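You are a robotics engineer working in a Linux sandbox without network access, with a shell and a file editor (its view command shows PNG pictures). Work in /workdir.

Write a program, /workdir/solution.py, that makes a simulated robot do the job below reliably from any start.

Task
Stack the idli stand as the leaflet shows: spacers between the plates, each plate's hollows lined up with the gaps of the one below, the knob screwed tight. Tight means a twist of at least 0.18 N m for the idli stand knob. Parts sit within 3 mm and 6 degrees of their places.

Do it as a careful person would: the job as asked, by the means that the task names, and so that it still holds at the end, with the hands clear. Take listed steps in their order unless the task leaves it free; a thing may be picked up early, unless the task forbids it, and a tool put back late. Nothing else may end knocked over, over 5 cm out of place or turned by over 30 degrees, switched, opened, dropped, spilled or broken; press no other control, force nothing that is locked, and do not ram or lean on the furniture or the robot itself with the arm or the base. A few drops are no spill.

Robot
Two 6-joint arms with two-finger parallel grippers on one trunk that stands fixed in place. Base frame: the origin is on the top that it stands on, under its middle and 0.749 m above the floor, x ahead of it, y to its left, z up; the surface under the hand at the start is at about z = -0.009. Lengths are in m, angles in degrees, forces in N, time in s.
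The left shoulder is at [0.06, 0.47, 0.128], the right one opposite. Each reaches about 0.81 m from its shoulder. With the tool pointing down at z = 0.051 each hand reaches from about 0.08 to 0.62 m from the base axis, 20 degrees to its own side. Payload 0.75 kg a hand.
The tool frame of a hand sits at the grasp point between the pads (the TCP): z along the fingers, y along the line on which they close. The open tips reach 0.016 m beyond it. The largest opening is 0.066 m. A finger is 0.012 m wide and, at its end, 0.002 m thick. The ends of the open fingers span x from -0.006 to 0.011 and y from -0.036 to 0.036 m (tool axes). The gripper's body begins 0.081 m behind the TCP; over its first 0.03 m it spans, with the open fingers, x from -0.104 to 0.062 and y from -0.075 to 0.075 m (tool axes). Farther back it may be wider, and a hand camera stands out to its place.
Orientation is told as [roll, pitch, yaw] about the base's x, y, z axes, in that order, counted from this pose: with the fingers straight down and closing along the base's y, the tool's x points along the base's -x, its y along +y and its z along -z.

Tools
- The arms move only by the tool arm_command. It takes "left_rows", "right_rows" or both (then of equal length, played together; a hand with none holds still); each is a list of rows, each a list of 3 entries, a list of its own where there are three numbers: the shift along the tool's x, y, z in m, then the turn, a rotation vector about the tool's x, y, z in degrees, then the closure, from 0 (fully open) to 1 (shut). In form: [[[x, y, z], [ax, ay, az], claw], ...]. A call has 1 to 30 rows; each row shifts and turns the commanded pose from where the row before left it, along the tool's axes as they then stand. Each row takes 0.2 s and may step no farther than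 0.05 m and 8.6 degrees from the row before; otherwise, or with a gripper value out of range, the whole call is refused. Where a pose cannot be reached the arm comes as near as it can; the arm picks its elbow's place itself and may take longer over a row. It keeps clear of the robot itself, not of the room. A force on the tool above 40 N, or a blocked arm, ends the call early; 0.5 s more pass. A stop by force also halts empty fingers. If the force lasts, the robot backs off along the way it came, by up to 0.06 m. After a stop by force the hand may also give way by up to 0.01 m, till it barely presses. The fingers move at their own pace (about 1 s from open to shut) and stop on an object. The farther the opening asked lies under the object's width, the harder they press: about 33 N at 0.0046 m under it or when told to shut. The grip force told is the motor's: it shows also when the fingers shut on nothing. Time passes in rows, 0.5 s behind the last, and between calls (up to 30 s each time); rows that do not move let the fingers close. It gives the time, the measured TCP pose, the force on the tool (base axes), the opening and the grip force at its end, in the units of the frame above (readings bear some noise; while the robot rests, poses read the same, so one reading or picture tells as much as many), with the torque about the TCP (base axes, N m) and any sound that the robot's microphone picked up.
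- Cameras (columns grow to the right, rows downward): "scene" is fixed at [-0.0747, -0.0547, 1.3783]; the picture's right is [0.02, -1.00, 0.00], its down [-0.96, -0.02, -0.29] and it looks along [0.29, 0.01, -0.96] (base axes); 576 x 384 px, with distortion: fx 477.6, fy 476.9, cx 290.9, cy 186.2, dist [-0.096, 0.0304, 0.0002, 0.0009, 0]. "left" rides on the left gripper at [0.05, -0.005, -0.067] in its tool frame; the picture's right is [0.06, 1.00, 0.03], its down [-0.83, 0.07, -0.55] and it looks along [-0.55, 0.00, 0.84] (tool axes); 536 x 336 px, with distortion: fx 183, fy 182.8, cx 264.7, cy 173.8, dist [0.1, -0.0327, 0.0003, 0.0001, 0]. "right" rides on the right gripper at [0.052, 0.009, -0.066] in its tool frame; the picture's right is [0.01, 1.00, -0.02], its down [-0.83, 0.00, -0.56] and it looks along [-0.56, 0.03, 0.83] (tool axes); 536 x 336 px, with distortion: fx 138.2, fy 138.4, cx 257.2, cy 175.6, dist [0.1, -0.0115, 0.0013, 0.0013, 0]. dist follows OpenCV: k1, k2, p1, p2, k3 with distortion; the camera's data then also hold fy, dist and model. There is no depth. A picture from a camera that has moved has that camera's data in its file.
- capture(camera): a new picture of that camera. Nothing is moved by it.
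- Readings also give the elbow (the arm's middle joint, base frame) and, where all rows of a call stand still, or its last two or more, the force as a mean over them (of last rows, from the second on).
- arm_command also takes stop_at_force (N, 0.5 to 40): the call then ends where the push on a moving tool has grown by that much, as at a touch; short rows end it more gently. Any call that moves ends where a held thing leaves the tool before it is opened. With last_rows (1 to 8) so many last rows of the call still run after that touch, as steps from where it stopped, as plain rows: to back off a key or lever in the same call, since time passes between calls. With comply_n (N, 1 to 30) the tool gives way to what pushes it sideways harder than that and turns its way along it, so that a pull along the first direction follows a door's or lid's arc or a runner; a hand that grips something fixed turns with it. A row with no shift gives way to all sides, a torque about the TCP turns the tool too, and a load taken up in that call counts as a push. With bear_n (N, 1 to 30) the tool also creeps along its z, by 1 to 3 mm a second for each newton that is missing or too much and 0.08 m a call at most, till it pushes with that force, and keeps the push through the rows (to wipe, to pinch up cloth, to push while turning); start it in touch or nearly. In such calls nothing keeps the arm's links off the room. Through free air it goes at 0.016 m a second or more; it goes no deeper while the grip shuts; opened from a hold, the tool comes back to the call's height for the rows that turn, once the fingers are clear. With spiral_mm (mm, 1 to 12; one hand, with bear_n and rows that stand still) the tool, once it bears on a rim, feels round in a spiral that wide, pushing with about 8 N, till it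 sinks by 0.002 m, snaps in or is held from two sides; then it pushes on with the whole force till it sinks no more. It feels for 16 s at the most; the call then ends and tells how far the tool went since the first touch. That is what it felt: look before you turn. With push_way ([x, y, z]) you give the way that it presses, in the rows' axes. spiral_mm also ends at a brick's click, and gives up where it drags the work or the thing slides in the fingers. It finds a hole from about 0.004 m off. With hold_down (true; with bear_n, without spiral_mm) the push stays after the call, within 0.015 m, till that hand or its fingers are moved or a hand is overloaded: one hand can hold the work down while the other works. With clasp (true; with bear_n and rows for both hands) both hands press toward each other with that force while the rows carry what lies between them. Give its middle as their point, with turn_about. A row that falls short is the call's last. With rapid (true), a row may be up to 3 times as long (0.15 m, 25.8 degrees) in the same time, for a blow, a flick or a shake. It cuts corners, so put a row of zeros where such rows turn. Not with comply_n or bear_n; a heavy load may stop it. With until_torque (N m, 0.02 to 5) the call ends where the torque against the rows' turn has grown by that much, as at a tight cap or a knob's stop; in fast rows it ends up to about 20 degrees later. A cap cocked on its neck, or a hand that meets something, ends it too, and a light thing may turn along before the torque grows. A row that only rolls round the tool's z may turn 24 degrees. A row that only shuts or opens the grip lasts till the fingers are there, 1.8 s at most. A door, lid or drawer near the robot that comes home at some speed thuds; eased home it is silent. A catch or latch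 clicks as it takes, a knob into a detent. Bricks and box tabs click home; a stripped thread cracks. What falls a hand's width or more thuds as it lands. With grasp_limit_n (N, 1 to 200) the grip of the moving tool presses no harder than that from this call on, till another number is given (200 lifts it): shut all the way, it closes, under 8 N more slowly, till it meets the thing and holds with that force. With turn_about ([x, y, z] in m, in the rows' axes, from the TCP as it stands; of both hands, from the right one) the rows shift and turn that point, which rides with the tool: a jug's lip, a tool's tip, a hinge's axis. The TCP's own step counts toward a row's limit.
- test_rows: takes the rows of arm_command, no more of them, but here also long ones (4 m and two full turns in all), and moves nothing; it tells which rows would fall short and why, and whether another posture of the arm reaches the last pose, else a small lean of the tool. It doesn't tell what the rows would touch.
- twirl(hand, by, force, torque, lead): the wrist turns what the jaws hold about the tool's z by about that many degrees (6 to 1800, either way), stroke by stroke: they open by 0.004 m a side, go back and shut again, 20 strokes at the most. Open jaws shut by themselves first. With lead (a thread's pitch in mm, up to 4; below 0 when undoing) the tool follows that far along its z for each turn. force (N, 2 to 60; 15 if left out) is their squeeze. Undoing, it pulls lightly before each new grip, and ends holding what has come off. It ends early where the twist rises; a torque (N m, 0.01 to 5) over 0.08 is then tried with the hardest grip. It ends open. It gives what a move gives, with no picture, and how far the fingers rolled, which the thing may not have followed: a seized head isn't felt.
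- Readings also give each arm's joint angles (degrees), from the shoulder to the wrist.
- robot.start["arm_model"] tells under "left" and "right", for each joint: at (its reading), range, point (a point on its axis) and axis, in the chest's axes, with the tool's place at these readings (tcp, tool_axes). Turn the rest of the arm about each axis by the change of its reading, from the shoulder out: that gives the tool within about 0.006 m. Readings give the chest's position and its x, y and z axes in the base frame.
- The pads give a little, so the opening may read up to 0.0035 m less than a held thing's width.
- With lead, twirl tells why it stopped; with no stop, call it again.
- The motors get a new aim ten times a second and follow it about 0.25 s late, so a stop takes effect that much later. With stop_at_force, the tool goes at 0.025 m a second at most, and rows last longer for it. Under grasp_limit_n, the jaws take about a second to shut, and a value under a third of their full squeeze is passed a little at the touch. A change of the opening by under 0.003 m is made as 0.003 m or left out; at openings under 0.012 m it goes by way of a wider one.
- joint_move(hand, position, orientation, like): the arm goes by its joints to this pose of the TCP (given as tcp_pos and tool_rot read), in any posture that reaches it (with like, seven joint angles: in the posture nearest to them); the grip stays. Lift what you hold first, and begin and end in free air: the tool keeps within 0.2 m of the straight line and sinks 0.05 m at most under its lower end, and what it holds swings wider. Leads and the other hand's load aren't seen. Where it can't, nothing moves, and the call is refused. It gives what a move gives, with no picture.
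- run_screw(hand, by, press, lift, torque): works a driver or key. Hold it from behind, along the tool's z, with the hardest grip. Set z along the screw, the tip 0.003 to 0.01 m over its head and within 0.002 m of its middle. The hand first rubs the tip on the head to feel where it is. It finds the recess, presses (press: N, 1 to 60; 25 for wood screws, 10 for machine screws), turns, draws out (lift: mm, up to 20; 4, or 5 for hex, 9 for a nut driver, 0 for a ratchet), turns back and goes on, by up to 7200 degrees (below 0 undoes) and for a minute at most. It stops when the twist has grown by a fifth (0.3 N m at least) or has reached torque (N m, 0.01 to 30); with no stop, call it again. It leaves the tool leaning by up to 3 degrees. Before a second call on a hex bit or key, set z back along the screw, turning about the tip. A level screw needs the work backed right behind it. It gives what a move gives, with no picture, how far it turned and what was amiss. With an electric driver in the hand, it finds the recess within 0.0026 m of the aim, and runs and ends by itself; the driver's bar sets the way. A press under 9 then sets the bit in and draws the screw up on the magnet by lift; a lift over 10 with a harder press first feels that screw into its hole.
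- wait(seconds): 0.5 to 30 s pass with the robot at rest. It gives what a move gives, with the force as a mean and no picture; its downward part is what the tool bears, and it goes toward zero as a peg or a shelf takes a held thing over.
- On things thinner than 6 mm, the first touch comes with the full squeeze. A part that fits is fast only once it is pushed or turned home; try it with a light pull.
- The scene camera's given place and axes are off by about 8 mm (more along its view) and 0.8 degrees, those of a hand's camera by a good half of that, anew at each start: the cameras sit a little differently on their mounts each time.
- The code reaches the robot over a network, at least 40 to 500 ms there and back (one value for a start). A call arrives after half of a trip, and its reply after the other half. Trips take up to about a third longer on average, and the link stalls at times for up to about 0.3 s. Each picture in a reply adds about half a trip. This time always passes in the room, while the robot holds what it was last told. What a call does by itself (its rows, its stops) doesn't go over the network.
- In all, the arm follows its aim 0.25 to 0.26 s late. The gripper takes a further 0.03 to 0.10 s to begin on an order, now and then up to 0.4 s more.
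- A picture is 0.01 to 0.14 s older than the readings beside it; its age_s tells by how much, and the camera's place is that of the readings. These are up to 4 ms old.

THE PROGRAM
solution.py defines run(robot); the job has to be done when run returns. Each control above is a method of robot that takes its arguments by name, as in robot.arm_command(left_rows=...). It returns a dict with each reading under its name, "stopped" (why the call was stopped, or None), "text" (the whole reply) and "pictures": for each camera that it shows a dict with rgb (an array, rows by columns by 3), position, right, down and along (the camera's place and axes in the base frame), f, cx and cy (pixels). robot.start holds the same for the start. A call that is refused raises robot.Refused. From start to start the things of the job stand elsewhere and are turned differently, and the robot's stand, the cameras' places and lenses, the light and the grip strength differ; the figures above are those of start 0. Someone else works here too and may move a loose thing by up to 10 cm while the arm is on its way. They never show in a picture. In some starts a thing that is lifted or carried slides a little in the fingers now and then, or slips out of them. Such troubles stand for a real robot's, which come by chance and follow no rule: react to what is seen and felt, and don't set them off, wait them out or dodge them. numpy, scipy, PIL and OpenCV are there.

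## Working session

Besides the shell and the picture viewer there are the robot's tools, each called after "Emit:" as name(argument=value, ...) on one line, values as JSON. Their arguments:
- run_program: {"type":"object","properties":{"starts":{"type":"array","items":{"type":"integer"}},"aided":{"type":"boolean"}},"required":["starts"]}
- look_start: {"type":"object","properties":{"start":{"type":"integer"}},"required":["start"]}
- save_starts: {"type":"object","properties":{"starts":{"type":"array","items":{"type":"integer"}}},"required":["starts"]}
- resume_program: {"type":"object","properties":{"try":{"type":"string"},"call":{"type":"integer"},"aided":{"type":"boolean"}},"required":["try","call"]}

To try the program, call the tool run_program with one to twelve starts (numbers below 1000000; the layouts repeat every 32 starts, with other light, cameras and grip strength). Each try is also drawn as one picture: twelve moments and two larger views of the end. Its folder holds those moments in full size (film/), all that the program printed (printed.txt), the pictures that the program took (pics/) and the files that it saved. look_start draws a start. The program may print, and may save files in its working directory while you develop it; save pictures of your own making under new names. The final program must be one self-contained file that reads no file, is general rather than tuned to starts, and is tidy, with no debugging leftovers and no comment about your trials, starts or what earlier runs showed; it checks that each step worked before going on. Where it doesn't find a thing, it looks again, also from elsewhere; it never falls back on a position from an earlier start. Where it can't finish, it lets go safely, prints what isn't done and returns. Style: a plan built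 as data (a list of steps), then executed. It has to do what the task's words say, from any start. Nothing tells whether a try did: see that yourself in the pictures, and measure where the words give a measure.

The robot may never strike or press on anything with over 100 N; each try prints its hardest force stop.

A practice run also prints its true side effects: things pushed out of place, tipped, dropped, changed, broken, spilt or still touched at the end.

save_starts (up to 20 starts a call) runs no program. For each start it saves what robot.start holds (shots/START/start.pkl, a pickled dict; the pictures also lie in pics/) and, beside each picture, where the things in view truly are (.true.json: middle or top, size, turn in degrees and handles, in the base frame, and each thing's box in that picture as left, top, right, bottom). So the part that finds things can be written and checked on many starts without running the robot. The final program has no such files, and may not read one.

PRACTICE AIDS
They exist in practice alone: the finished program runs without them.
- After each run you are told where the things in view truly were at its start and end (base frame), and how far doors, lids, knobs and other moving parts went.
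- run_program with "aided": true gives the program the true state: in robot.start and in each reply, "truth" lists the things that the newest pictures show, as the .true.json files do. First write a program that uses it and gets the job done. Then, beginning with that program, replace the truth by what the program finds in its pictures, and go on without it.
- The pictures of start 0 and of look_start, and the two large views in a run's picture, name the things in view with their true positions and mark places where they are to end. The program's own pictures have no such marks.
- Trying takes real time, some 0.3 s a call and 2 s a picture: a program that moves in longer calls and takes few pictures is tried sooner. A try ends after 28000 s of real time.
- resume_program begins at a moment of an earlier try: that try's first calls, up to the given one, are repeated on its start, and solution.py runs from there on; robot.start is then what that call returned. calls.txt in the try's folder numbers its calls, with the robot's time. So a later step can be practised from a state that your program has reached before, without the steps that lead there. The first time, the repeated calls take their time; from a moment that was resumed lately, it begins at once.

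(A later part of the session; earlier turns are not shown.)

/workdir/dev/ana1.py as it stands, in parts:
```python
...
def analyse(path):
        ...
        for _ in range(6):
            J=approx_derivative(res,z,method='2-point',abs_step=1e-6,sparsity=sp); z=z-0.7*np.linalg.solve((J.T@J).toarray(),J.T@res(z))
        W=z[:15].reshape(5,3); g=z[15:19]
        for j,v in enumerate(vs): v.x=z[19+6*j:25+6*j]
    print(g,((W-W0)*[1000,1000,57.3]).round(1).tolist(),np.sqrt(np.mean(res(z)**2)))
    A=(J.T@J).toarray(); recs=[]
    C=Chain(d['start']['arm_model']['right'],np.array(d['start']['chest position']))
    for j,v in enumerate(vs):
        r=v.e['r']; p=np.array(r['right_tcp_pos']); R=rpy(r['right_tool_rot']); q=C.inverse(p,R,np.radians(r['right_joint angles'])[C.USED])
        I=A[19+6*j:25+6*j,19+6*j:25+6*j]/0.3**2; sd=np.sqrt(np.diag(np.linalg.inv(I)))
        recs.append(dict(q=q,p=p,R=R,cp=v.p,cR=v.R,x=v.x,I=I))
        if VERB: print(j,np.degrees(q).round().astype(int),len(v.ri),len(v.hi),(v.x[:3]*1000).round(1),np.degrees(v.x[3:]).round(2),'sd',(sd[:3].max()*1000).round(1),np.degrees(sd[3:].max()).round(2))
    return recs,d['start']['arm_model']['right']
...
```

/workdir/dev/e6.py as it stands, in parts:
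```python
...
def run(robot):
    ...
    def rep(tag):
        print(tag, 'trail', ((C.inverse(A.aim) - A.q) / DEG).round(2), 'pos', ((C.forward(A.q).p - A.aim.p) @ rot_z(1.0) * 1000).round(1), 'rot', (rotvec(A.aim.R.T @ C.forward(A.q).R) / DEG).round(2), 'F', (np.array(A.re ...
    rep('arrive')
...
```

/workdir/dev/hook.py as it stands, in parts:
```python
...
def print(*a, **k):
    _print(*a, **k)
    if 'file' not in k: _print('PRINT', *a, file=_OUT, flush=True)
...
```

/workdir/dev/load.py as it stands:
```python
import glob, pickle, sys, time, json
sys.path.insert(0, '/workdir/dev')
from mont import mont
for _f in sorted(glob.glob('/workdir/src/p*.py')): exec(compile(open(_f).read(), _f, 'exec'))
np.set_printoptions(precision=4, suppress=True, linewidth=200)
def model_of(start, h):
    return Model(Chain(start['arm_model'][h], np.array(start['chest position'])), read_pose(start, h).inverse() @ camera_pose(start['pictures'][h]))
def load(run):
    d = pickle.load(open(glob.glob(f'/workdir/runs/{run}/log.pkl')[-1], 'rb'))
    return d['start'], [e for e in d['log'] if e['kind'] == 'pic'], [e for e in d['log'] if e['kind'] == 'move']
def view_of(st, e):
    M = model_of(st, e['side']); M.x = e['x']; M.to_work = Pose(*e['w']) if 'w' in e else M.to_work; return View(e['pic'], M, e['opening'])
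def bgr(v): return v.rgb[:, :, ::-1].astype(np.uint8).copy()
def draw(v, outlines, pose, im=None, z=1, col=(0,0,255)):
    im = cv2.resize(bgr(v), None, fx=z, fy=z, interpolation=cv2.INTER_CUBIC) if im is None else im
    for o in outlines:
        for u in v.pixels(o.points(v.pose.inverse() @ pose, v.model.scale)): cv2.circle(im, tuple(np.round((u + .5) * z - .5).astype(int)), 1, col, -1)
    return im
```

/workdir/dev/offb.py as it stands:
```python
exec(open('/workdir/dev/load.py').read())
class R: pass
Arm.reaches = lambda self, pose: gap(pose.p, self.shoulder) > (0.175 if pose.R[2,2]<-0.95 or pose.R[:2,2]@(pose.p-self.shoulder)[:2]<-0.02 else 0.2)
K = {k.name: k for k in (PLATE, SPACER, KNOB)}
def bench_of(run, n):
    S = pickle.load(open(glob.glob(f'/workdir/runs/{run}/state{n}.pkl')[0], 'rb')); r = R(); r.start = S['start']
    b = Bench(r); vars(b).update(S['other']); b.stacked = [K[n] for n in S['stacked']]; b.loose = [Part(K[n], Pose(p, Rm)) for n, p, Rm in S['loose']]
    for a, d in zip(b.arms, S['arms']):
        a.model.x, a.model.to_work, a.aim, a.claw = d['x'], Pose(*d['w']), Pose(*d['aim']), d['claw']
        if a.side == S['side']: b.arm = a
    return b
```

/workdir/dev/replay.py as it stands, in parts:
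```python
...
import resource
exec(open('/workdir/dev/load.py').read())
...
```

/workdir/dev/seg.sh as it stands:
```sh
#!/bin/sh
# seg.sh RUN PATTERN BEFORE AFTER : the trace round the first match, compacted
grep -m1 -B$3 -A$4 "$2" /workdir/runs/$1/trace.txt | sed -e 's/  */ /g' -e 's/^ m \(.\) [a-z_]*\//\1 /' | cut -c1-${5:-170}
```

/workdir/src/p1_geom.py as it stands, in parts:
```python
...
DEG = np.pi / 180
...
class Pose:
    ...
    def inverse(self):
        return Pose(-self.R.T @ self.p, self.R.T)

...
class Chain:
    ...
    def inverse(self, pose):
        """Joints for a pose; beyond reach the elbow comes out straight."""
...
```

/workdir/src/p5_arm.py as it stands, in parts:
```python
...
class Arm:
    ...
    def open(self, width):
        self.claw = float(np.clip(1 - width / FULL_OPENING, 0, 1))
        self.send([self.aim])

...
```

```bash
cd /workdir; python dev/kn.py 033 | cut -c5-; sh dev/seg.sh 033_start117 "> tighten" 8 32 150 | grep -v fit_out
```

```text
start109 sc 0.972 left  1.9 corr  1.8 F 13 plate-rod [-0.3 -0.7  0.1] touch-rod [ 1.2 -0.6] end-rod [0.5 1.7] holdz -2.1
start111 sc 0.990 left -0.2 corr  0.1 F  3 plate-rod [-0.2 -1.1 -0.4] touch-rod [ 0.3 -0.4] end-rod [-0.3 -0.1] holdz -2.0
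start112 sc 1.001 left -0.6 corr -0.1 F  3 plate-rod [-0.7 -1.3 -0.5] touch-rod [ 0.3 -0. ] end-rod [-0.3  0.8] holdz -1.7
start114 sc 0.980 left 16.1 corr 15.1 F  2 plate-rod [-0.1 -1.2  1.1] touch-rod [1.9 3. ] end-rod [1.9 3. ] holdz -2.1
start114 sc 0.980 left 16.6 corr 15.5 F  3 plate-rod [-0.1 -1.3  1.1] touch-rod [-1.8 -2. ] end-rod [-1.8 -2. ] holdz -1.9
start114 sc 0.980 left  7.1 corr  6.0 F  4 plate-rod [-0.2 -1.1  1.1] touch-rod [-1.2  1.2] end-rod [-1.2  1.2] holdz -2.0
start114 sc 0.980 left 12.2 corr 11.0 F  2 plate-rod [-0.1 -1.2  1.2] touch-rod [ 2.3 -1.9] end-rod [ 2.3 -1.9] holdz -1.9
start116 sc 0.988 left  0.0 corr  0.2 F  2 plate-rod [ 0.1 -0.6 -0.2] touch-rod [ 0.5 -0.3] end-rod [-0.6 -0.1] holdz -1.0
start117 sc 1.029 left -0.3 corr -1.3 F  3 plate-rod [-0.8 -0.5  1.1] touch-rod [-1.1  1.2] end-rod [-0.3  0.3] holdz -1.7
r lower/go 501.1 [ -0.3 -1.6 214. ] lead [-1.5 1.1 -4.4] F [1.2, -0.1, 2.0] M 0.09 op 0.0323 
r lower/go 501.8 [ -1.8 -0.4 212.1] lead [ 0.2 -0.2 -4.6] F [0.0, 1.8, 2.2] M -0.09 op 0.0323 
r lower/go 502.5 [ -1. -0.5 210.4] lead [ 1.2 -1.5 -4.9] F [0.8, 1.2, 2.3] M -0.12 op 0.0323 
r lower/go 503.3 [ -0.5 -1.3 207.2] lead [ 1.7 -1.9 -3.9] F [1.2, 3.0, 2.5] M -0.07 op 0.0322 
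r lower/go 504.0 [ -0.1 -1.6 206.2] lead [ 1.9 -2.1 -4.6] F [0.5, 2.0, 2.3] M -0.04 op 0.0323 
r lower/go 504.8 [ -0.2 -1.4 205.3] lead [ 2.2 -2.4 -4.7] F [0.2, 2.4, 2.6] M -0.06 op 0.0322 
r release/open 505.7 [ -0.2 -1.7 204.6] lead [ 2.1 -2.1 -3.9] F [0.6, 1.7, 2.7] M -0.07 op 0.0482 
r rise/go 506.8 [ -1.2 -3.1 224.5] lead [1. 1.4 4.6] F [-2.9, -3.6, -3.1] M -0.05 op 0.0482 
> tighten () t 506.8
r travel/go 508.1 [ 2.5 1.9 243.9] lead [ 0.3 -0.6 -3.9] F [-1.1, -0.2, 1.0] M -0.03 op 0.0659 
 [pic 91 sight_top_plate call 450]
 < sight_top_plate <[ -1.1 0.2 171.2] y-44.1 t0.5> want z 170.6 TRUE pl[321 -23 51]-90/0 sp[321 -22 71]51/0 pl[320 -23 129]2/0 sp[321 -23 109]-70/0 pl
 STATE 8 t 508.1
r travel/go 510.2 [ 5.5 -5.4 215.4] lead [-6.5 4.1 0.6] F [-1.7, -4.3, -1.3] M 0.09 op 0.0659 
r lower/go 511.2 [ -3. 2.7 214.5] lead [-2.2 1.2 -2.7] F [-0.8, -3.2, -0.5] M 0.12 op 0.0659 
r lower/go 512.3 [ -3. 6.6 200.8] lead [ 0.7 -5.5 7. ] F [2.8, 6.0, -0.3] M -0.11 op 0.0659 
r tighten/open 513.3 [ -5.2 6.1 199.8] lead [ 2.9 -5. 8. ] F [-2.8, -1.3, -3.3] M -0.13 op 0.0464 
r tighten/go 517.6 [ 2.7 -3.6 208.5] lead [-2.2 -1.9 8.4] F [5.1, 9.2, 2.7] M -0.13 op 0.0461 
r close_on/open 519.0 [ 0.1 -5.2 218.4] lead [ 0.5 -0.3 -1.5] F [-3.4, -4.9, -2.8] M -0.12 op 0.0 
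! TROUBLE in tighten the fingers did not close on the knob
PRINT tighten the knob: the fingers did not close on the knob
! AT [ 0. -5. 218.] None
> make_safe () t 519.0
r release/open 520.1 [ 3. -5.3 215.9] lead [-2.5 -0.2 1. ] F [2.6, 2.7, 1.5] M -0.02 op 0.037 
r rise/go 520.9 [ 0.5 -7.9 219.5] lead [-0.2 -1.5 6.7] F [-2.6, -2.1, -2.8] M -0.07 op 0.037 
r travel/go 522.8 [ -25.1 -128.7 251.5] lead [ -16.9 -324.7 18.4] F [5.7, 6.1, 4.0] M -0.08 op 0.037 {'right hand out of reach, approached as far as t
! TROUBLE in make_safe the right hand cannot get there
PRINT let go: the right hand cannot get there
! AT [ -25. -129. 252.] None
> make_safe () t 522.8
r release/open 523.5 [ -25.3 -129.1 251.3] lead [0.2 0.4 0.2] F [3.8, 5.0, 1.2] M -0.07 op 0.037 
r rise/go 524.3 [ -25.6 -129.3 250.7] lead [0.3 0.2 0.6] F [4.7, 7.9, 3.2] M -0.04 op 0.037 
r travel/go 525.2 [ -26.5 -130.6 250.5] lead [ -15.5 -322.9 19.5] F [4.3, 6.8, 3.0] M -0.04 op 0.037 {'right hand out of reach, approached as far as t
! TROUBLE in make_safe the right hand cannot get there
PRINT let go: the right hand cannot get there
! AT [ -26. -131. 250.] None
> make_safe () t 525.2
r release/open 526.0 [ -26.5 -130.6 250.5] lead [0. 0. 0.] F [2.5, 3.3, 1.2] M -0.06 op 0.037 
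r rise/go 526.7 [ -26.5 -130.6 250.5] lead [-0. -0. -0.] F [2.1, 4.0, 0.4] M -0.04 op 0.037 
```

```bash
cd /workdir && awk '/> add \(knob/ {f=1} f' runs/033_start114/trace.txt | grep -v "^      m\|\[pic\|PRINT\|fit_outl\|STATE\|LIES\|make_safe\|take_stock" | sed 's/TRUE.*kn/TRUE kn/; s/  */ /g' | cut -c1-150 | head -48
```

```text
> add (knob, 7) t 517.9
 < sight_top_plate <[ 0.2 2.3 162.8] y43.2 t0.1> want z 162.4 TRUE pl[ 275 -183 43]92/0 sp[ 274 -183 61]6/0 pl[ 275 -183 116]-88/0 sp[ 275 -183 98]-14
 < find_rod [0.3 3.3] d[0.1 0.9] 0.67
> pick (right knob<[ -88.1 -164.9 24.5] y0.0 t0.0> score 3.0 askew -80 lean 30 reach 0.18) t 531.6
> thread (0.8954, None) t 560.6
 < sight_held [-0.0758 0.2008 2.9593] TRUE kn[ 274 -183 237]148/0 fo[ 274 -183 90]-88/0
 < sight_held [0.2068 0.1888 2.3373] TRUE kn[ 274 -182 233]148/1 fo[ 274 -183 90]-88/0
 < sight_held [0.2727 0.2737 2.0902] TRUE kn[ 276 -179 231]148/0 fo[ 274 -183 90]-88/0
 < sight_held [0.2777 0.2917 2.1068] TRUE kn[ 272 -184 231]148/1 fo[ 274 -183 90]-88/0
 < sight_held [0.27 0.2621 1.9956] TRUE kn[ 273 -180 230]148/1 fo[ 274 -183 90]-88/0
! TROUBLE in thread the knob does not go onto the rod
! AT [ 3. 2. 242.] knob
> put_down (right knob<[ -81.8 -105. 24.5] y0.0 t0.0> score 1.0 askew -48 lean 30 reach 0.23) t 626.8
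> add (knob, 7) t 639.7
 < find_fallen (0.6476, <[-79.7 -96.2 22.5] y0.0 t0.0>) views 3
 < list_parts (knob<[-79.7 -96.2 24.5] y0.0 t0.0>)
 < sight_top_plate <[ 0.2 2.2 162.9] y43.2 t0.2> want z 162.4 TRUE pl[ 275 -183 43]92/0 pl[ 275 -183 116]-88/0 pl[ 274 -183 80]-43/0 pl[ 275 -183 153]
! TROUBLE in add no knob is found that a hand can take
! AT [ 26. 26. 236.] None
> add (knob, 7) t 727.1
 < find_fallen (0.6817, <[-80. -96.3 22.5] y0.0 t0.0>) views 3
 < list_parts (knob<[-80. -96.3 24.5] y0.0 t0.0>)
 < sight_top_plate <[ -0.1 2.1 162.9] y43.2 t0.2> want z 162.4 TRUE pl[ 275 -183 43]92/0 pl[ 275 -183 116]-88/0 pl[ 274 -183 80]-43/0 pl[ 275 -183 153
! TROUBLE in add no knob is found that a hand can take
! AT [ 26. 25. 238.] None
> add (knob, 7) t 814.5
 < find_fallen (0.6661, <[-80. -96.6 22.5] y0.0 t0.0>) views 3
 < list_parts (knob<[-80. -96.6 24.5] y0.0 t0.0>)
 < sight_top_plate <[ 0.1 2.2 163. ] y43.2 t0.2> want z 162.4 TRUE pl[ 275 -183 43]92/0 pl[ 275 -183 116]-88/0 pl[ 274 -183 80]-43/0 pl[ 275 -183 153]
! TROUBLE in add no knob is found that a hand can take
! AT [ 24. 23. 235.] None
> add (knob, 7) t 900.3
 < find_fallen (0.6749, <[ -84.3 -101.8 19.7] y0.0 t53.0>) views 3
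 < list_parts (knob<[ -84.3 -101.8 19.7] y0.0 t53.0>)
> set_upright (knob<[ -84.3 -101.8 19.7] y0.0 t53.0>) t 973.1
> pick (right knob<[ -84.3 -101.8 19.7] y0.0 t53.0> score 0.8 askew 0 lean -15 reach 0.23) t 973.1
> put_down (right knob<[ -81.8 -135. 24.5] y0.0 t0.0> score -0.5 askew -112 lean -15 reach 0.20) t 992.0
 < find_fallen (0.7211, <[ -81.1 -144. 24.7] y0.0 t53.0>) views 3
 < list_parts (knob<[ -81.1 -144. 24.7] y0.0 t53.0>)
> set_upright (knob<[ -81.1 -144. 24.7] y0.0 t53.0>) t 1088.5
> pick (right knob<[ -81.1 -144. 24.7] y0.0 t53.0> score 0.6 askew 40 lean -15 reach 0.20) t 1088.5
> put_down (right knob<[ -81.8 -150. 24.5] y0.0 t0.0> score 0.8 askew -64 lean -15 reach 0.19) t 1110.6
! TROUBLE in list_parts the right hand cannot get there
! AT [-135. -150. 82.] None
> add (knob, 7) t 1216.1
! TROUBLE in list_parts the right hand cannot get there
! AT [-137. -149. 86.] None
```

```bash
cd /workdir && sh dev/seg.sh 033_start114 "> thread (0.8954" 6 26 150 | grep -v "fit_out\|sight_held"; python - <<'EOF'
exec(open('/workdir/dev/load.py').read())
for run,t0,t1 in (('033_start117',507,523),('033_start114',560,576)):
    st,P,M=load(run); ch=model_of(st,'right').chain; print(ch.low/DEG, ch.high/DEG, ch.crook/DEG)
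    for e in M:
        if t0<e['r']['t']<t1:
            t=e['r']['text']; print(e['r']['t'], np.array(e['r']['right_joint angles'])[[0,1,3,4,5,6]], (ch.inverse(Pose(*e['aim']))/DEG).round(1), t[t.find('right hand out'):][:260] if 'out of reach' in t else '')
EOF
```

```text
r lower/go 554.4 [ -88.3 -164.2 26.2] lead [ -5.6 -6. -16.9] F [0.9, 0.6, 2.9] M -0.01 op 0.0456 
r lower/go 555.3 [ -88.3 -164.2 26.2] lead [ -5.6 -6. -18.1] F [0.4, 0.4, 3.2] M 0.01 op 0.0456 
r lower/go 556.1 [ -88.3 -164.2 26.2] lead [ -5.6 -6. -19.3] F [-0.2, 1.1, 2.1] M 0.0 op 0.0456 
r lower/go 556.9 [ -88.3 -164.2 26.2] lead [ -5.6 -6. -20.5] F [0.6, 1.4, 2.9] M -0.02 op 0.0456 
r close_on/open 558.2 [ -88. -164.1 25.9] lead [ -5.9 -6.1 -20.2] F [-0.3, 0.2, 0.2] M -0.02 op 0.0312 
r pick/go 560.6 [ -86.8 -164.5 85.3] lead [ -2.1 -0.7 -15.2] F [-1.1, -0.5, -3.9] M 0.0 op 0.0312 
> thread (0.8954, None) t 560.6
r travel/go 565.5 [ -0.8 2.2 249.8] lead [ -0.7 -1.4 -20.8] F [-1.4, 1.3, 1.8] M -0.06 op 0.0312 
r feed/go 567.1 [ -0.2 3.1 226.8] lead [ -1. -2.6 -21.5] F [-1.4, 0.6, 1.4] M -0.03 op 0.0312 
r feed/go 568.0 [ 0. 2. 222.2] lead [ -1.6 -2.7 -20.9] F [-1.5, 2.0, 2.2] M -0.08 op 0.0312 
r feed/go 568.8 [ -0. 1.7 219.4] lead [ -2. -2.5 -21.1] F [0.8, 1.4, 2.7] M -0.03 op 0.0312 
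r feed/go 569.6 [ -0.2 1.6 217.8] lead [ -2.3 -2.2 -21.5] F [0.3, 1.8, 3.1] M -0.02 op 0.0312 
r feed/go 570.5 [ 0.4 2.2 216.2] lead [ -3.2 -2.4 -21.9] F [0.8, -0.6, 2.0] M 0.02 op 0.0312 
r feed/go 571.3 [ 0.1 1.4 214.8] lead [ -3.8 -1.9 -20.4] F [0.8, 0.7, 2.2] M 0.09 op 0.0312 
r feed/go 572.1 [ 0.2 1.2 214.7] lead [ -4.4 -1.2 -20.4] F [1.4, 1.5, 1.6] M 0.08 op 0.0312 
r feed/go 573.0 [ -0.5 1.7 214.6] lead [ -4.4 -1. -20.2] F [1.7, -0.1, 2.2] M 0.09 op 0.0312 
r feed/go 573.8 [ -0.5 1.7 214.6] lead [ -4.4 -0.7 -20.2] F [1.0, -0.3, 2.1] M -0.02 op 0.0312 
r thread/go 575.4 [ -0.5 2.7 245. ] lead [ 0. -0.8 -14.7] F [-2.5, -2.9, -3.7] M -0.06 op 0.0312 
r feed/go 577.3 [ 3.8 6.1 226.5] lead [ -2. -2.1 -21.6] F [-0.6, 0.9, 2.8] M 0.01 op 0.0312 
r feed/go 578.1 [ 2.7 4.8 218.9] lead [ -3. -2.2 -18. ] F [2.7, 3.0, 2.3] M -0.04 op 0.0312 
r feed/go 579.0 [ 2.3 5.3 217.1] lead [ -3.6 -2.8 -19.2] F [2.0, 2.2, 2.5] M 0.02 op 0.0312 
r feed/go 579.8 [ 1.7 4.5 213. ] lead [ -3.5 -2.6 -17.1] F [2.2, 3.6, 1.9] M -0.02 op 0.0312 
r feed/go 580.7 [ 1.7 4.4 212. ] lead [ -3.5 -2.3 -18.1] F [2.4, 2.7, 1.8] M 0.0 op 0.0312 
r feed/go 581.5 [ 1.7 4.4 212. ] lead [ -3.5 -2.1 -18.1] F [1.7, 2.8, 2.5] M 0.02 op 0.0312 
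r feed/go 582.3 [ 2. 4.2 212. ] lead [ -3.8 -1.6 -18.1] F [2.1, 1.3, 1.2] M 0.03 op 0.0312 
r feed/go 583.2 [ 2. 4.2 212. ] lead [ -4. -1.1 -18.1] F [2.6, 0.9, 1.8] M 0.08 op 0.0312 
r feed/go 584.0 [ 2.2 4. 212. ] lead [ -4.5 -0.3 -18. ] F [2.5, 0.6, 1.4] M 0.05 op 0.0312 
[-175. -104.    2. -175. -105. -175.] [175.  70. 178. 175. 126. 175.] 11.223781399192523
508.1 [59.2 26.7 48.5 -2.8 93.7  0. ] [59.1 26.8 49.1 -2.8 93.5  0.1] 
510.2 [ 58.5  48.1  13.8  -3.  122.4  -0.4] [ 59.3  49.   11.9  -2.8 123.4   0.2] 
511.2 [ 59.8  48.7  12.8  -3.  122.4   0.5] [ 60.   49.4  11.9  -2.8 122.9   0.9] 
512.3 [ 60.1  48.1  17.   -3.1 119.8   0.9] [ 59.6  44.4  22.7  -2.8 117.2   0.5] 
513.3 [ 60.2  46.7  19.9  -3.  118.6   0.7] [ 59.6  44.4  22.7  -2.8 117.2   0.5] 
517.6 [  58.9   45.7   19.8   -2.9  119.2 -131.9] [  58.9   44.4   20.6   -2.7  119.1 -132.2] 
519.0 [  59.2   46.    17.1   -3.3  121.  -132.1] [  58.9   44.4   20.6   -2.7  119.1 -132.2] 
520.1 [  58.8   45.9   17.9   -2.9  120.3 -132.1] [  58.9   44.4   20.6   -2.7  119.1 -132.2] 
520.9 [  58.8   45.8   17.2   -2.9  121.6 -132.1] [  58.7   47.8   11.8   -2.7  124.5 -132.4] 
522.8 [  52.6   10.2   70.5   -2.8  103.3 -175. ] [ -0.4 -21.7 102.2  -2.6 103.9  -0.1] right hand out of reach, approached as far as the arm can: row 7 (row 7: joint 6 at its end (1 is at the shoulder); short by 0.009 m and 4.0 degrees)
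right joints allow a turn about the tool's z of: [350.0, 0.0]
chest position: [-0.0, -0.0001, 0.128]
chest axe
[-175. -104.    2. -175. -105. -175.] [175.  70. 178. 175. 126. 175.] 11.225947524657819
560.6 [ 73.8 -22.2 146.4 -32.2  71.2 123.3] [ 74.3 -20.1 148.4 -32.9  67.8 126.2] 
565.5 [ 54.2 -18.8 110.4  -2.5  58.7  -0.9] [ 54.  -18.7 114.3  -2.1  55.1  -1.4] 
567.1 [ 54.  -18.4 114.5  -2.   54.2  -1.2] [ 53.7 -18.2 118.4  -1.6  50.4  -1.8] 
568.0 [ 53.8 -18.4 115.3  -1.9  53.4  -1.4] [ 53.6 -18.3 119.2  -1.6  49.6  -2. ] 
568.8 [ 53.8 -18.4 115.9  -1.9  52.9  -1.4] [ 53.6 -18.2 119.8  -1.6  49.   -1.9] 
569.6 [ 53.8 -18.4 116.2  -1.9  52.5  -1.4] [ 53.7 -18.2 120.1  -1.7  48.6  -1.8] 
570.5 [ 53.8 -18.3 116.5  -1.9  52.   -1.4] [ 53.8 -18.1 120.4  -1.7  48.2  -1.7] 
571.3 [ 53.8 -18.3 116.7  -2.   52.   -1.4] [ 53.9 -18.2 120.6  -1.8  48.2  -1.5] 
572.1 [ 53.8 -18.3 116.7  -2.1  52.   -1.3] [ 54.1 -18.2 120.6  -1.9  48.2  -1.3] 
573.0 [ 54.1 -18.3 116.7  -2.3  52.   -0.8] [ 54.3 -18.2 120.5  -2.1  48.2  -1. ] 
573.8 [ 54.1 -18.3 116.7  -2.4  52.   -0.8] [ 54.4 -18.2 120.5  -2.1  48.2  -1. ] 
575.4 [ 53.9 -18.3 110.7  -1.9  58.6  -1.5] [ 53.8 -18.5 113.9  -1.7  55.2  -1.6] 
```

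```bash
cd /workdir && python - <<'EOF'
exec(open('/workdir/dev/load.py').read())
st,P,M=load('033_start114'); last=None
for e in M:
    if abs(e['r']['t']-555.3)<0.05: print(repr(e['r']['text'][e['r']['text'].find('right_elbow'):]))
    if 'out of reach' in e['r'].get('text',''): t=e['r']['text']; print(e['r']['t'], e['r']['right_tcp_pos'], e['r']['right_tool_rot'], t[t.find('hand out'):][:200])
for k,e in enumerate(P):
    for t in e['truth'] or []:
        if 'knob' in t['name'] and e['t']>630 and (t['centre'],t['tilt'])!=last: last=(t['centre'],t['tilt']); print(k,e['t'],e['by'],last)
EOF
awk '$1=="m" && $4>955 && $4<973' runs/033_start114/trace.txt | sed -e 's/  */ /g' | cut -c1-130;  sh dev/seg.sh 033_start114 "> pick (right knob<\[ -84.3" 0 48 130 | grep -v "feed/go" | awk 'NR<9 || NR>19' | head -20
```

```text
"right_elbow: [0.06, -0.4708, 0.4339]\nright joints allow a turn about the tool's z of: [0.0, -140.0]\nchest position: [-0.0001, 0.0001, 0.1281]\nchest axes: [[1.0, 0.0, 0.0], [0.0, 1.0, 0.0], [0.0, 0.0, 1.0]]"
1205.8 [0.1495, -0.3424, 0.0838] [0.2, 2.7, 137.5] hand out of reach, approached as far as the arm can: row 28 (row 28: the arm would meet the robot's body; short by 0.022 m and 0.0 degrees)
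right joints allow a turn about the tool's z of: [250.0, -90
1287.5 [0.1472, -0.3424, 0.0872] [0.2, 2.7, 137.3] hand out of reach, approached as far as the arm can: row 28 (row 28: the arm would meet the robot's body; short by 0.023 m and 0.0 degrees)
right joints allow a turn about the tool's z of: [250.0, -90
93 642.1 add/gather/take_stock/survey ([0.198, -0.285, 0.015], 0)
172 1016.6 add/gather/take_stock/survey ([0.196, -0.322, 0.018], 53)
191 1135.1 add/gather/take_stock/survey ([0.196, -0.337, 0.015], 0)
 m l park/travel/go 957.5 [ 41.2 652.8 266.4] lead [4.4 2.2 3.6] F [-4.3, -2.0, -3.9] M 0.1 op 0.0654 
 m r look_round/travel/go 961.4 [ -86.6 -161.8 60.3] lead [ 0.6 0.5 -0.3] F [-0.3, 0.9, 2.5] M 0.0 op 0.0661 
 m r look_round/travel/go 967.8 [-68. -94.1 60.2] lead [ 0.9 1.7 -0.2] F [1.0, 0.2, 2.7] M 0.0 op 0.0661 
> pick (right knob<[ -84.3 -101.8 19.7] y0.0 t53.0> score 0.8 askew 0 lean -15 reach 0.23) t 973.1
r travel/go 981.1 [ -82.9 -102.8 69. ] lead [-0.5 2.8 1.4] F [0.8, -0.2, 3.4] M -0.04 op 0.046 
r lower/go 986.3 [-83.5 -99.7 30.7] lead [-1.3 0.6 -0.3] F [-0.3, 1.2, 1.5] M -0.02 op 0.046 
r lower/go 987.2 [-84.2 -99.6 28.2] lead [-0.5 0.3 -0.4] F [-1.4, 1.0, 0.9] M 0.0 op 0.046 
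r lower/go 988.1 [-83.9 -99.8 25.6] lead [-0.1 0.1 -0.2] F [-0.4, 1.6, 1.6] M 0.0 op 0.046 
r close_on/open 989.3 [-84.3 -99.9 25.3] lead [0.3 0.3 0.1] F [0.1, 4.1, 1.0] M -0.08 op 0.0304 
r pick/go 992.0 [ -85.6 -105.4 94.3] lead [2.2 5.4 8.1] F [-1.6, 0.7, -3.9] M -0.03 op 0.0304 
> put_down (right knob<[ -81.8 -135. 24.5] y0.0 t0.0> score -0.5 askew -112 lean -15 reach 0.20) t 992.0
r lower/go 1007.9 [ -80.9 -140.2 27.9] lead [ 0.9 -0.4 -0.7] F [-0.1, 0.7, 2.4] M -0.03 op 0.0304 
r lower/go 1008.7 [ -80. -140.7 25.2] lead [ 1.3 -0. -1.6] F [-3.4, -3.1, 13.5] M -0.04 op 0.0304 
r release/open 1009.8 [ -80.6 -140.8 22.8] lead [1.9 0.2 0.8] F [-0.8, 0.7, 2.2] M -0.11 op 0.0464 
r rise/go 1013.6 [ -82.1 -142.5 244.3] lead [1.5 1.6 5.7] F [-1.9, -0.1, -3.3] M 0.1 op 0.0464 
> take_stock (knob) t 1013.6
r travel/go 1016.6 [ 60.7 -277.2 246.6] lead [ 2.7 -1.7 3.4] F [-4.6, 0.4, -3.1] M -0.08 op 0.0661 
 [pic 172 survey call 741]
r travel/go 1019.3 [ -65.6 -193.6 248.1] lead [-2.5 0. 1.9] F [3.8, 0.1, 2.2] M 0.07 op 0.0661 
 [pic 173 survey call 743]
r travel/go 1022.3 [ 131.5 -107.2 243.8] lead [2.5 0.9 6.2] F [-6.9, -2.6, -4.1] M 0.07 op 0.0661 
 [pic 174 survey call 745]
r travel/go 1025.3 [-51.2 -33.9 244.1] lead [-3. -0.2 5.9] F [3.7, 4.1, 1.4] M 0.01 op 0.0661 
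```

```bash
cd /workdir && ls && wc -l src/*.py && cat src/p1_geom.py src/p5_arm.py
```

```text
__pycache__
dev
old
pics
runs
shots
solution.py
src
start0
v
  188 src/p1_geom.py
  189 src/p2_view.py
  181 src/p3_plate.py
  282 src/p4_parts.py
  149 src/p5_arm.py
  612 src/p6_bench.py
 1601 total
"""Stack the idli stand: plates and spacers onto the rod, then the knob, screwed tight.

Each hand first calibrates its camera on its own fingers and its joints on the plates.
Parts are then taken by a leaning hand, so that the rod can pass beside the gripper's
body, and are led all the way down the rod. Every step is checked in a picture.
"""
import copy
import itertools
from dataclasses import dataclass, replace
from functools import cached_property

import cv2
import numpy as np
from scipy import ndimage
from scipy.optimize import approx_fprime, least_squares

# Shapes of the parts at scale 1 (m). The scale itself is measured in each run.
PLATE_R, PLATE_H, SHEET_H, RIM_H = 0.0811, 0.0243, 0.0129, 0.0148
HOLLOW_R, HOLLOW_OUT, HOLLOW_H = 0.03, 0.0473, 0.0131
HUB_R, SPACER_R, SPACER_H = 0.0107, 0.0109, 0.0132
BORE_R, MOUTH_R, MOUTH_DEPTH = 0.00425, 0.0053, 0.0015
KNOB_R, KNOB_H, KNOB_DOME_H, KNOB_HEAD_H, BOSS_R = 0.015, 0.025, 0.0022, 0.0169, 0.0102
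KNOB_LEAD_IN, PITCH = 0.006, 0.00115
FOOT_R, FOOT_EDGE_H, SEAT_H = 0.0573, 0.009, 0.029
ROD_R, ROD_H, THREAD_R, THREAD_H = 0.0034, 0.179, 0.0039, 0.022

# The gripper (m): its opening, and where the fingertips are along the tool's z and x.
FULL_OPENING, TIP, PAD_X = 0.066, 0.016, 0.003

JOINT_STIFFNESS = 265, 227  # of shoulder and elbow (N m per rad)

TRAVEL = 0.25  # height over the board (m) at which a hand and its load clear the rod
LET_GO = 0.002  # height over its seat (m) at which a part is let go
TOUCH = 6.5  # downward push (N) that the joints' friction alone does not explain
PRESS, TWIST = 18, 0.24  # push that keeps the stand from spinning (N), twist given to the knob (N m)

UP = np.array([0.0, 0.0, 1.0])
DEG = np.pi / 180
LEAN = 30 * DEG


class Trouble(Exception):
    """A step did not work out."""


# ---------------------------------------------------------------- geometry

def rot(vector):
    return cv2.Rodrigues(np.asarray(vector, float))[0]


def rotvec(matrix):
    v = np.array([matrix[2, 1] - matrix[1, 2], matrix[0, 2] - matrix[2, 0], matrix[1, 0] - matrix[0, 1]]) / 2
    sine = np.linalg.norm(v)
    return v * np.arctan2(sine, (np.trace(matrix) - 1) / 2) / max(sine, 1e-12)


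def rot_y(a):
    c, s = np.cos(a), np.sin(a)
    return np.array([[c, 0, s], [0, 1, 0], [-s, 0, c]])


def rot_z(a):
    c, s = np.cos(a), np.sin(a)
    return np.array([[c, -s, 0], [s, c, 0], [0, 0, 1]])


def wrap(a, period=2 * np.pi):
    return (a + period / 2) % period - period / 2


def unit(v):
    return v / np.maximum(np.linalg.norm(v, axis=-1, keepdims=True), 1e-12)


def gap(a, b):
    """Level distance between two places."""
    return float(np.hypot(a[0] - b[0], a[1] - b[1]))


def ring(n, radius=1.0, height=0.0):
    a = np.arange(n) * 2 * np.pi / n
    return np.c_[radius * np.cos(a), radius * np.sin(a), np.full(n, height)]


@dataclass
class Pose:
    p: np.ndarray
    R: np.ndarray

    def __matmul__(self, other):
        return Pose(self.p + self.R @ other.p, self.R @ other.R)

    def __call__(self, points):
        return np.asarray(points) @ self.R.T + self.p

    def inverse(self):
        return Pose(-self.R.T @ self.p, self.R.T)

    def shifted(self, by):
        return Pose(self.p + by, self.R)

    def nudged(self, x):
        """Shifted by x[:3] and turned about its own origin by x[3:6]."""
        return Pose(self.p + x[:3], rot(x[3:6]) @ self.R)

    @property
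    def yaw(self):
        return np.arctan2(self.R[1, 0] - self.R[0, 1], self.R[0, 0] + self.R[1, 1])

    @property
    def tilt(self):
        return np.arccos(np.clip(self.R[2, 2], -1, 1))


def upright(xy, z, yaw=0.0):
    return Pose(np.array([xy[0], xy[1], z]), rot_z(yaw))


def tool_pose(xy, z, heading, lean):
    """Fingers down, then swung by `lean` toward the direction `heading`."""
    return Pose(np.array([xy[0], xy[1], z]), rot_z(heading) @ rot_y(np.pi - lean))


def soften(residuals, width):
    """Residuals whose squares grow only slowly beyond `width`."""
    return np.sign(residuals) * width * np.sqrt(np.log1p((residuals / width) ** 2))


def solve(residuals, start, spread, mean=0.0):
    """Least squares under a Gaussian prior; gives the values and their covariance."""
    def errors(z):
        return np.r_[residuals(mean + (z - 1) * spread), z - 1]

    result = least_squares(errors, (start - mean) / spread + 1, lambda z: approx_fprime(z, errors, 1e-5),
                           method='lm', xtol=1e-5, ftol=1e-5)
    covariance = np.linalg.inv(result.jac.T @ result.jac) * np.outer(spread, spread)
    return mean + (result.x - 1) * spread, covariance


class Chain:
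    """Kinematics of one arm: waist, shoulder, elbow and a roll-pitch-roll wrist."""

    def __init__(self, model, chest):
        shoulder, elbow, wrist = np.array(model['point'])[[1, 3, 5]]
        self.shoulder = shoulder + chest
        self.upper = np.linalg.norm(elbow - shoulder)
        self.fore = np.linalg.norm(wrist - elbow)
        self.hand = np.linalg.norm(model['tcp'] - wrist)
        outward = np.cross(model['axis'][1], UP)
        self.crook = np.arctan2((elbow - shoulder) @ outward, (elbow - shoulder)[2]) - model['at'][1] * DEG
        self.low, self.high = np.array(model['range'])[[0, 1, 3, 4, 5, 6]].T * DEG

    def links(self, q):
        """The elbow's and the wrist's frames and the tool's pose."""
        waist = rot_z(q[0])
        elbow = Pose(self.shoulder + self.upper * (waist @ rot_y(q[1] + self.crook))[:, 2],
                     waist @ rot_y(q[1] + q[2]))
        wrist = Pose(elbow.p + self.fore * elbow.R[:, 2], elbow.R @ rot_z(q[3]))
        R = wrist.R @ rot_y(q[4]) @ rot_z(q[5])
        return elbow, wrist, Pose(wrist.p + self.hand * R[:, 2], R)

    def forward(self, q):
        return self.links(q)[2]

    def inverse(self, pose):
        """Joints for a pose; beyond reach the elbow comes out straight."""
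        w = pose.p - self.hand * pose.R[:, 2] - self.shoulder
        bend = np.arccos(np.clip((w @ w - self.upper ** 2 - self.fore ** 2) / (2 * self.upper * self.fore), -1, 1))
        rise = np.arctan2(self.fore * np.sin(bend), self.upper + self.fore * np.cos(bend))
        q = [np.arctan2(w[1], w[0]), np.arctan2(np.hypot(w[0], w[1]), w[2]) - rise - self.crook, bend + self.crook]
        M = (rot_z(q[0]) @ rot_y(q[1] + q[2])).T @ pose.R
        return np.array(q + [np.arctan2(M[1, 2], M[0, 2]), np.arccos(np.clip(M[2, 2], -1, 1)),
                             np.arctan2(M[2, 1], -M[2, 0])])

    def ease(self, q):
        """Angle left to the joints' ends, to a straight elbow and to a straight wrist."""
        return min((q - self.low).min(), (self.high - q).min(), q[2] - self.crook - 20 * DEG, q[4] - 12 * DEG)

    def levers(self, q):
        """Lever arms of the hand's weight about the six joints."""
        elbow, wrist, tool = self.links(q)
        mass = tool([-0.024, 0.0, -0.09])
        joints = ((self.shoulder, elbow.R[:, 1]), (elbow.p, elbow.R[:, 1]),
                  (wrist.p, wrist.R[:, 2]), (wrist.p, wrist.R[:, 1]))
        return np.array([0] + [a[1] * (mass[0] - p[0]) - a[0] * (mass[1] - p[1]) for p, a in joints] + [0])


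# ---------------------------------------------------------------- arms

def box(*sides):
    return np.array(list(itertools.product(*(np.linspace(*side) for side in sides))))


GRIPPER_BODY = np.vstack([box((-0.042, 0.045, 5), (-0.078, 0.078, 9), (-0.083, -0.135, 3)),
                          box((-0.105, -0.06, 3), (-0.025, 0.025, 3), (-0.1, -0.14, 2))])


def read_pose(reply, side):
    roll, pitch, yaw = np.array(reply[side + '_tool_rot']) * DEG
    return Pose(np.array(reply[side + '_tcp_pos'], float), rot_z(yaw) @ rot_y(pitch) @ rot([roll, 0, 0]) @ rot_y(np.pi))


class Arm:
    """Moves one arm, with all poses given as they truly are."""

    def __init__(self, robot, side):
        start, picture = robot.start, robot.start['pictures'][side]
        self.robot, self.side = robot, side
        self.chain = Chain(start['arm_model'][side], np.array(start['chest position']))
        self.aim = read_pose(start, side)
        self.model = Model(self.chain, self.aim.inverse() @ camera_pose(picture))
        self.top_edge = unit(np.array([0, -picture['cy'], picture['f']]))
        self.claw = 0.0
        self.note(start)

    shoulder = property(lambda self: self.model.to_work(self.chain.shoulder))
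    pose = property(lambda self: self.model.tool(self.q))
    wish = property(lambda self: self.model.tool(self.chain.inverse(self.aim)))

    def note(self, reply):
        self.q = self.chain.inverse(read_pose(reply, self.side))
        self.opening = reply[self.side + '_opening']
        self.push, self.twist = reply[self.side + '_wrist_force'][2], reply[self.side + '_ft_torque'][2]

    def look(self):
        return View(self.robot.capture(camera=self.side)['pictures'][self.side], self.model, self.opening)

    def holds(self, kind):
        return self.claw == 1 and abs(self.opening - 2 * kind.neck * self.model.scale) < 0.0045

    def bearing(self, place):
        return np.arctan2(place[1] - self.shoulder[1], place[0] - self.shoulder[0])

    def ease(self, pose):
        return self.chain.ease(self.model.joints(pose))

    def above(self, pose):
        """The pose raised to the height for travel, and drawn in as far as the reach needs."""
        high, outward = Pose(np.r_[pose.p[:2], max(pose.p[2], TRAVEL)], pose.R), rot_z(self.bearing(pose.p))[:, 0]
        drawn_in = (high.shifted(-by * outward) for by in np.arange(0, 0.1, 0.01))
        return next((other for other in drawn_in if self.ease(other) > 5 * DEG), high)

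    def viewpoint(self, point, z, heading, least_lean=0.0):
        """A pose at height z from which `point` shows between the fingertips and the picture's edge."""
        mount, poses = self.model.mount(), []
        for lean in np.arange(least_lean, 55 * DEG, 5 * DEG):
            tool = tool_pose((0, 0), z, heading, lean)
            gaze = tool.R @ ((mount.R @ self.top_edge + unit([PAD_X, 0, TIP] - mount.p)) * [1, 0, 1])
            eye = tool(mount.p)
            poses.append(tool.shifted(point - eye - gaze * (point[2] - eye[2]) / gaze[2]))
        return max(poses, key=lambda pose: min(self.ease(pose), 10 * DEG))

    def balls(self, pose, opening):
        """Middles and radii of balls that enclose the hand and the forearm with a margin."""
        share = np.linspace(0, 1, 5)[:, None, None]
        fingers = np.vstack(both_fingers((share * FINGER_HULL[:-2] + (1 - share) * FINGER_HULL[2:]).reshape(-1, 3), opening))
        camera = self.model.mount().p + box((0, 0, 1), (0, 0, 1), (0, -0.03, 3))
        elbow, wrist, _ = self.chain.links(self.model.joints(pose))
        limb = self.model.stand(self.model.x)(np.linspace(elbow.p, wrist.p, 8))
        groups = [(pose(fingers), 0.002 + 0.05 * (TIP - fingers[:, 2])), (pose(GRIPPER_BODY), 0.008), (pose(camera), 0.018),
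                  (pose(box((0, 0, 1), (0, 0, 1), (-0.14, -0.17, 2))), 0.045), (limb, 0.045)]
        return np.vstack([p for p, _ in groups]), np.concatenate([np.broadcast_to(r, len(p)) for p, r in groups])

    def rows(self, aims):
        steps = [last.inverse() @ aim for last, aim in zip([self.aim] + aims, aims)]
        return {self.side + '_rows': [[step.p.tolist(), (rotvec(step.R) / DEG).tolist(), self.claw] for step in steps]}

    def reaches(self, pose):
        """Whether the robot agrees that the hand gets there, with some room toward its own shoulder."""
        beyond = pose.shifted(-0.007 * (UP + rot_z(self.bearing(pose.p))[:, 0]))
        path = self.line(self.above(self.wish), self.above(pose), 0.1)[-28:] + [beyond]
        reply = self.robot.test_rows(**self.rows([self.chain.forward(self.model.joints(other)) for other in path]))
        return 'fall short' not in reply['text']

    def send(self, aims):
        for first in range(0, len(aims), 30):
            reply = self.robot.arm_command(**self.rows(aims[first:first + 30]))
            self.aim = aims[first:first + 30][-1]
            self.note(reply)
            if reply['stopped'] or 'out of reach' in reply['text']:
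                self.aim = read_pose(reply, self.side)
                raise Trouble(reply['stopped'] or 'the %s hand cannot get there' % self.side)

    def settle(self):
        """Have the robot aim where the hand is, whatever has become of earlier rows."""
        reply = self.robot.wait(seconds=0.5)
        reply = self.robot.joint_move(hand=self.side, position=reply[self.side + '_tcp_pos'],
                                      orientation=reply[self.side + '_tool_rot'], like=reply[self.side + '_joint angles'])
        self.aim = read_pose(reply, self.side)
        self.note(reply)

    def open(self, width):
        self.claw = float(np.clip(1 - width / FULL_OPENING, 0, 1))
        self.send([self.aim])

    def line(self, a, b, step):
        """Poses from a to b on which the wrist moves straight and the hand turns evenly."""
        back = np.array([0, 0, -self.chain.hand])
        turn = rotvec(a.R.T @ b.R)
        n = int(max(np.linalg.norm(b.p - a.p) / step, np.linalg.norm(turn) / (8.1 * DEG))) + 1
        frames = [Pose(a(back) + s * (b(back) - a(back)), a.R @ rot(s * turn)) for s in np.arange(1, n + 1) / n]
        return [Pose(frame(-back), frame.R) for frame in frames]

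    def go(self, *poses, step=0.025, press=0.0):
        """Go through the poses; `press` (N) winds up shoulder and elbow so that the hand pushes straight down."""
        path = [self.wish]
        for pose in poses:
            q = self.model.joints(pose)
            levers = [gap(self.chain.forward(q).p, joint) for joint in (self.chain.shoulder, self.chain.links(q)[0].p)]
            q[1:3] += press * np.array(levers) / JOINT_STIFFNESS
            path += self.line(path[-1], self.model.tool(q) if press else pose, step)
        self.send([self.chain.forward(self.model.joints(pose)) for pose in path[1:]])

    def travel(self, pose):
        self.go(self.above(self.wish), self.above(pose), pose)

    def feed(self, stations, point, tolerance, tries=4):
        """Go from station to station, aiming off by as much as the soft joints trail."""
        lead, miss = self.wish(point) - self.pose(point), np.zeros(3)
        for k, station in enumerate(stations + stations[-1:] * tries):
            if k >= len(stations) and (np.linalg.norm(miss / tolerance) < 1 or self.push > TOUCH):
                break
            lead = np.clip(lead + miss * [1, 1, 0.5], -0.012, 0.012)
            self.go(station.shifted(lead), step=0.006)
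            miss = station(point) - self.pose(point)

    def lower(self, pose, point, step, force=TOUCH):
        """Go straight down to the pose, or till the hand pushes with this force; gives the height that is left."""
        while True:
            lead, left = self.wish(point) - self.pose(point), self.pose(point)[2] - pose(point)[2]
            if left < 0.0005 or self.push > force or lead[2] < -0.02:
                return left
            aside = np.clip(lead, -0.005, 0.005) if self.push < 0.7 * TOUCH else self.wish(point) - pose(point)
            self.go(pose.shifted(np.r_[aside[:2], lead[2] + left - np.clip(left, 0.001, step)]), step=0.006)
```

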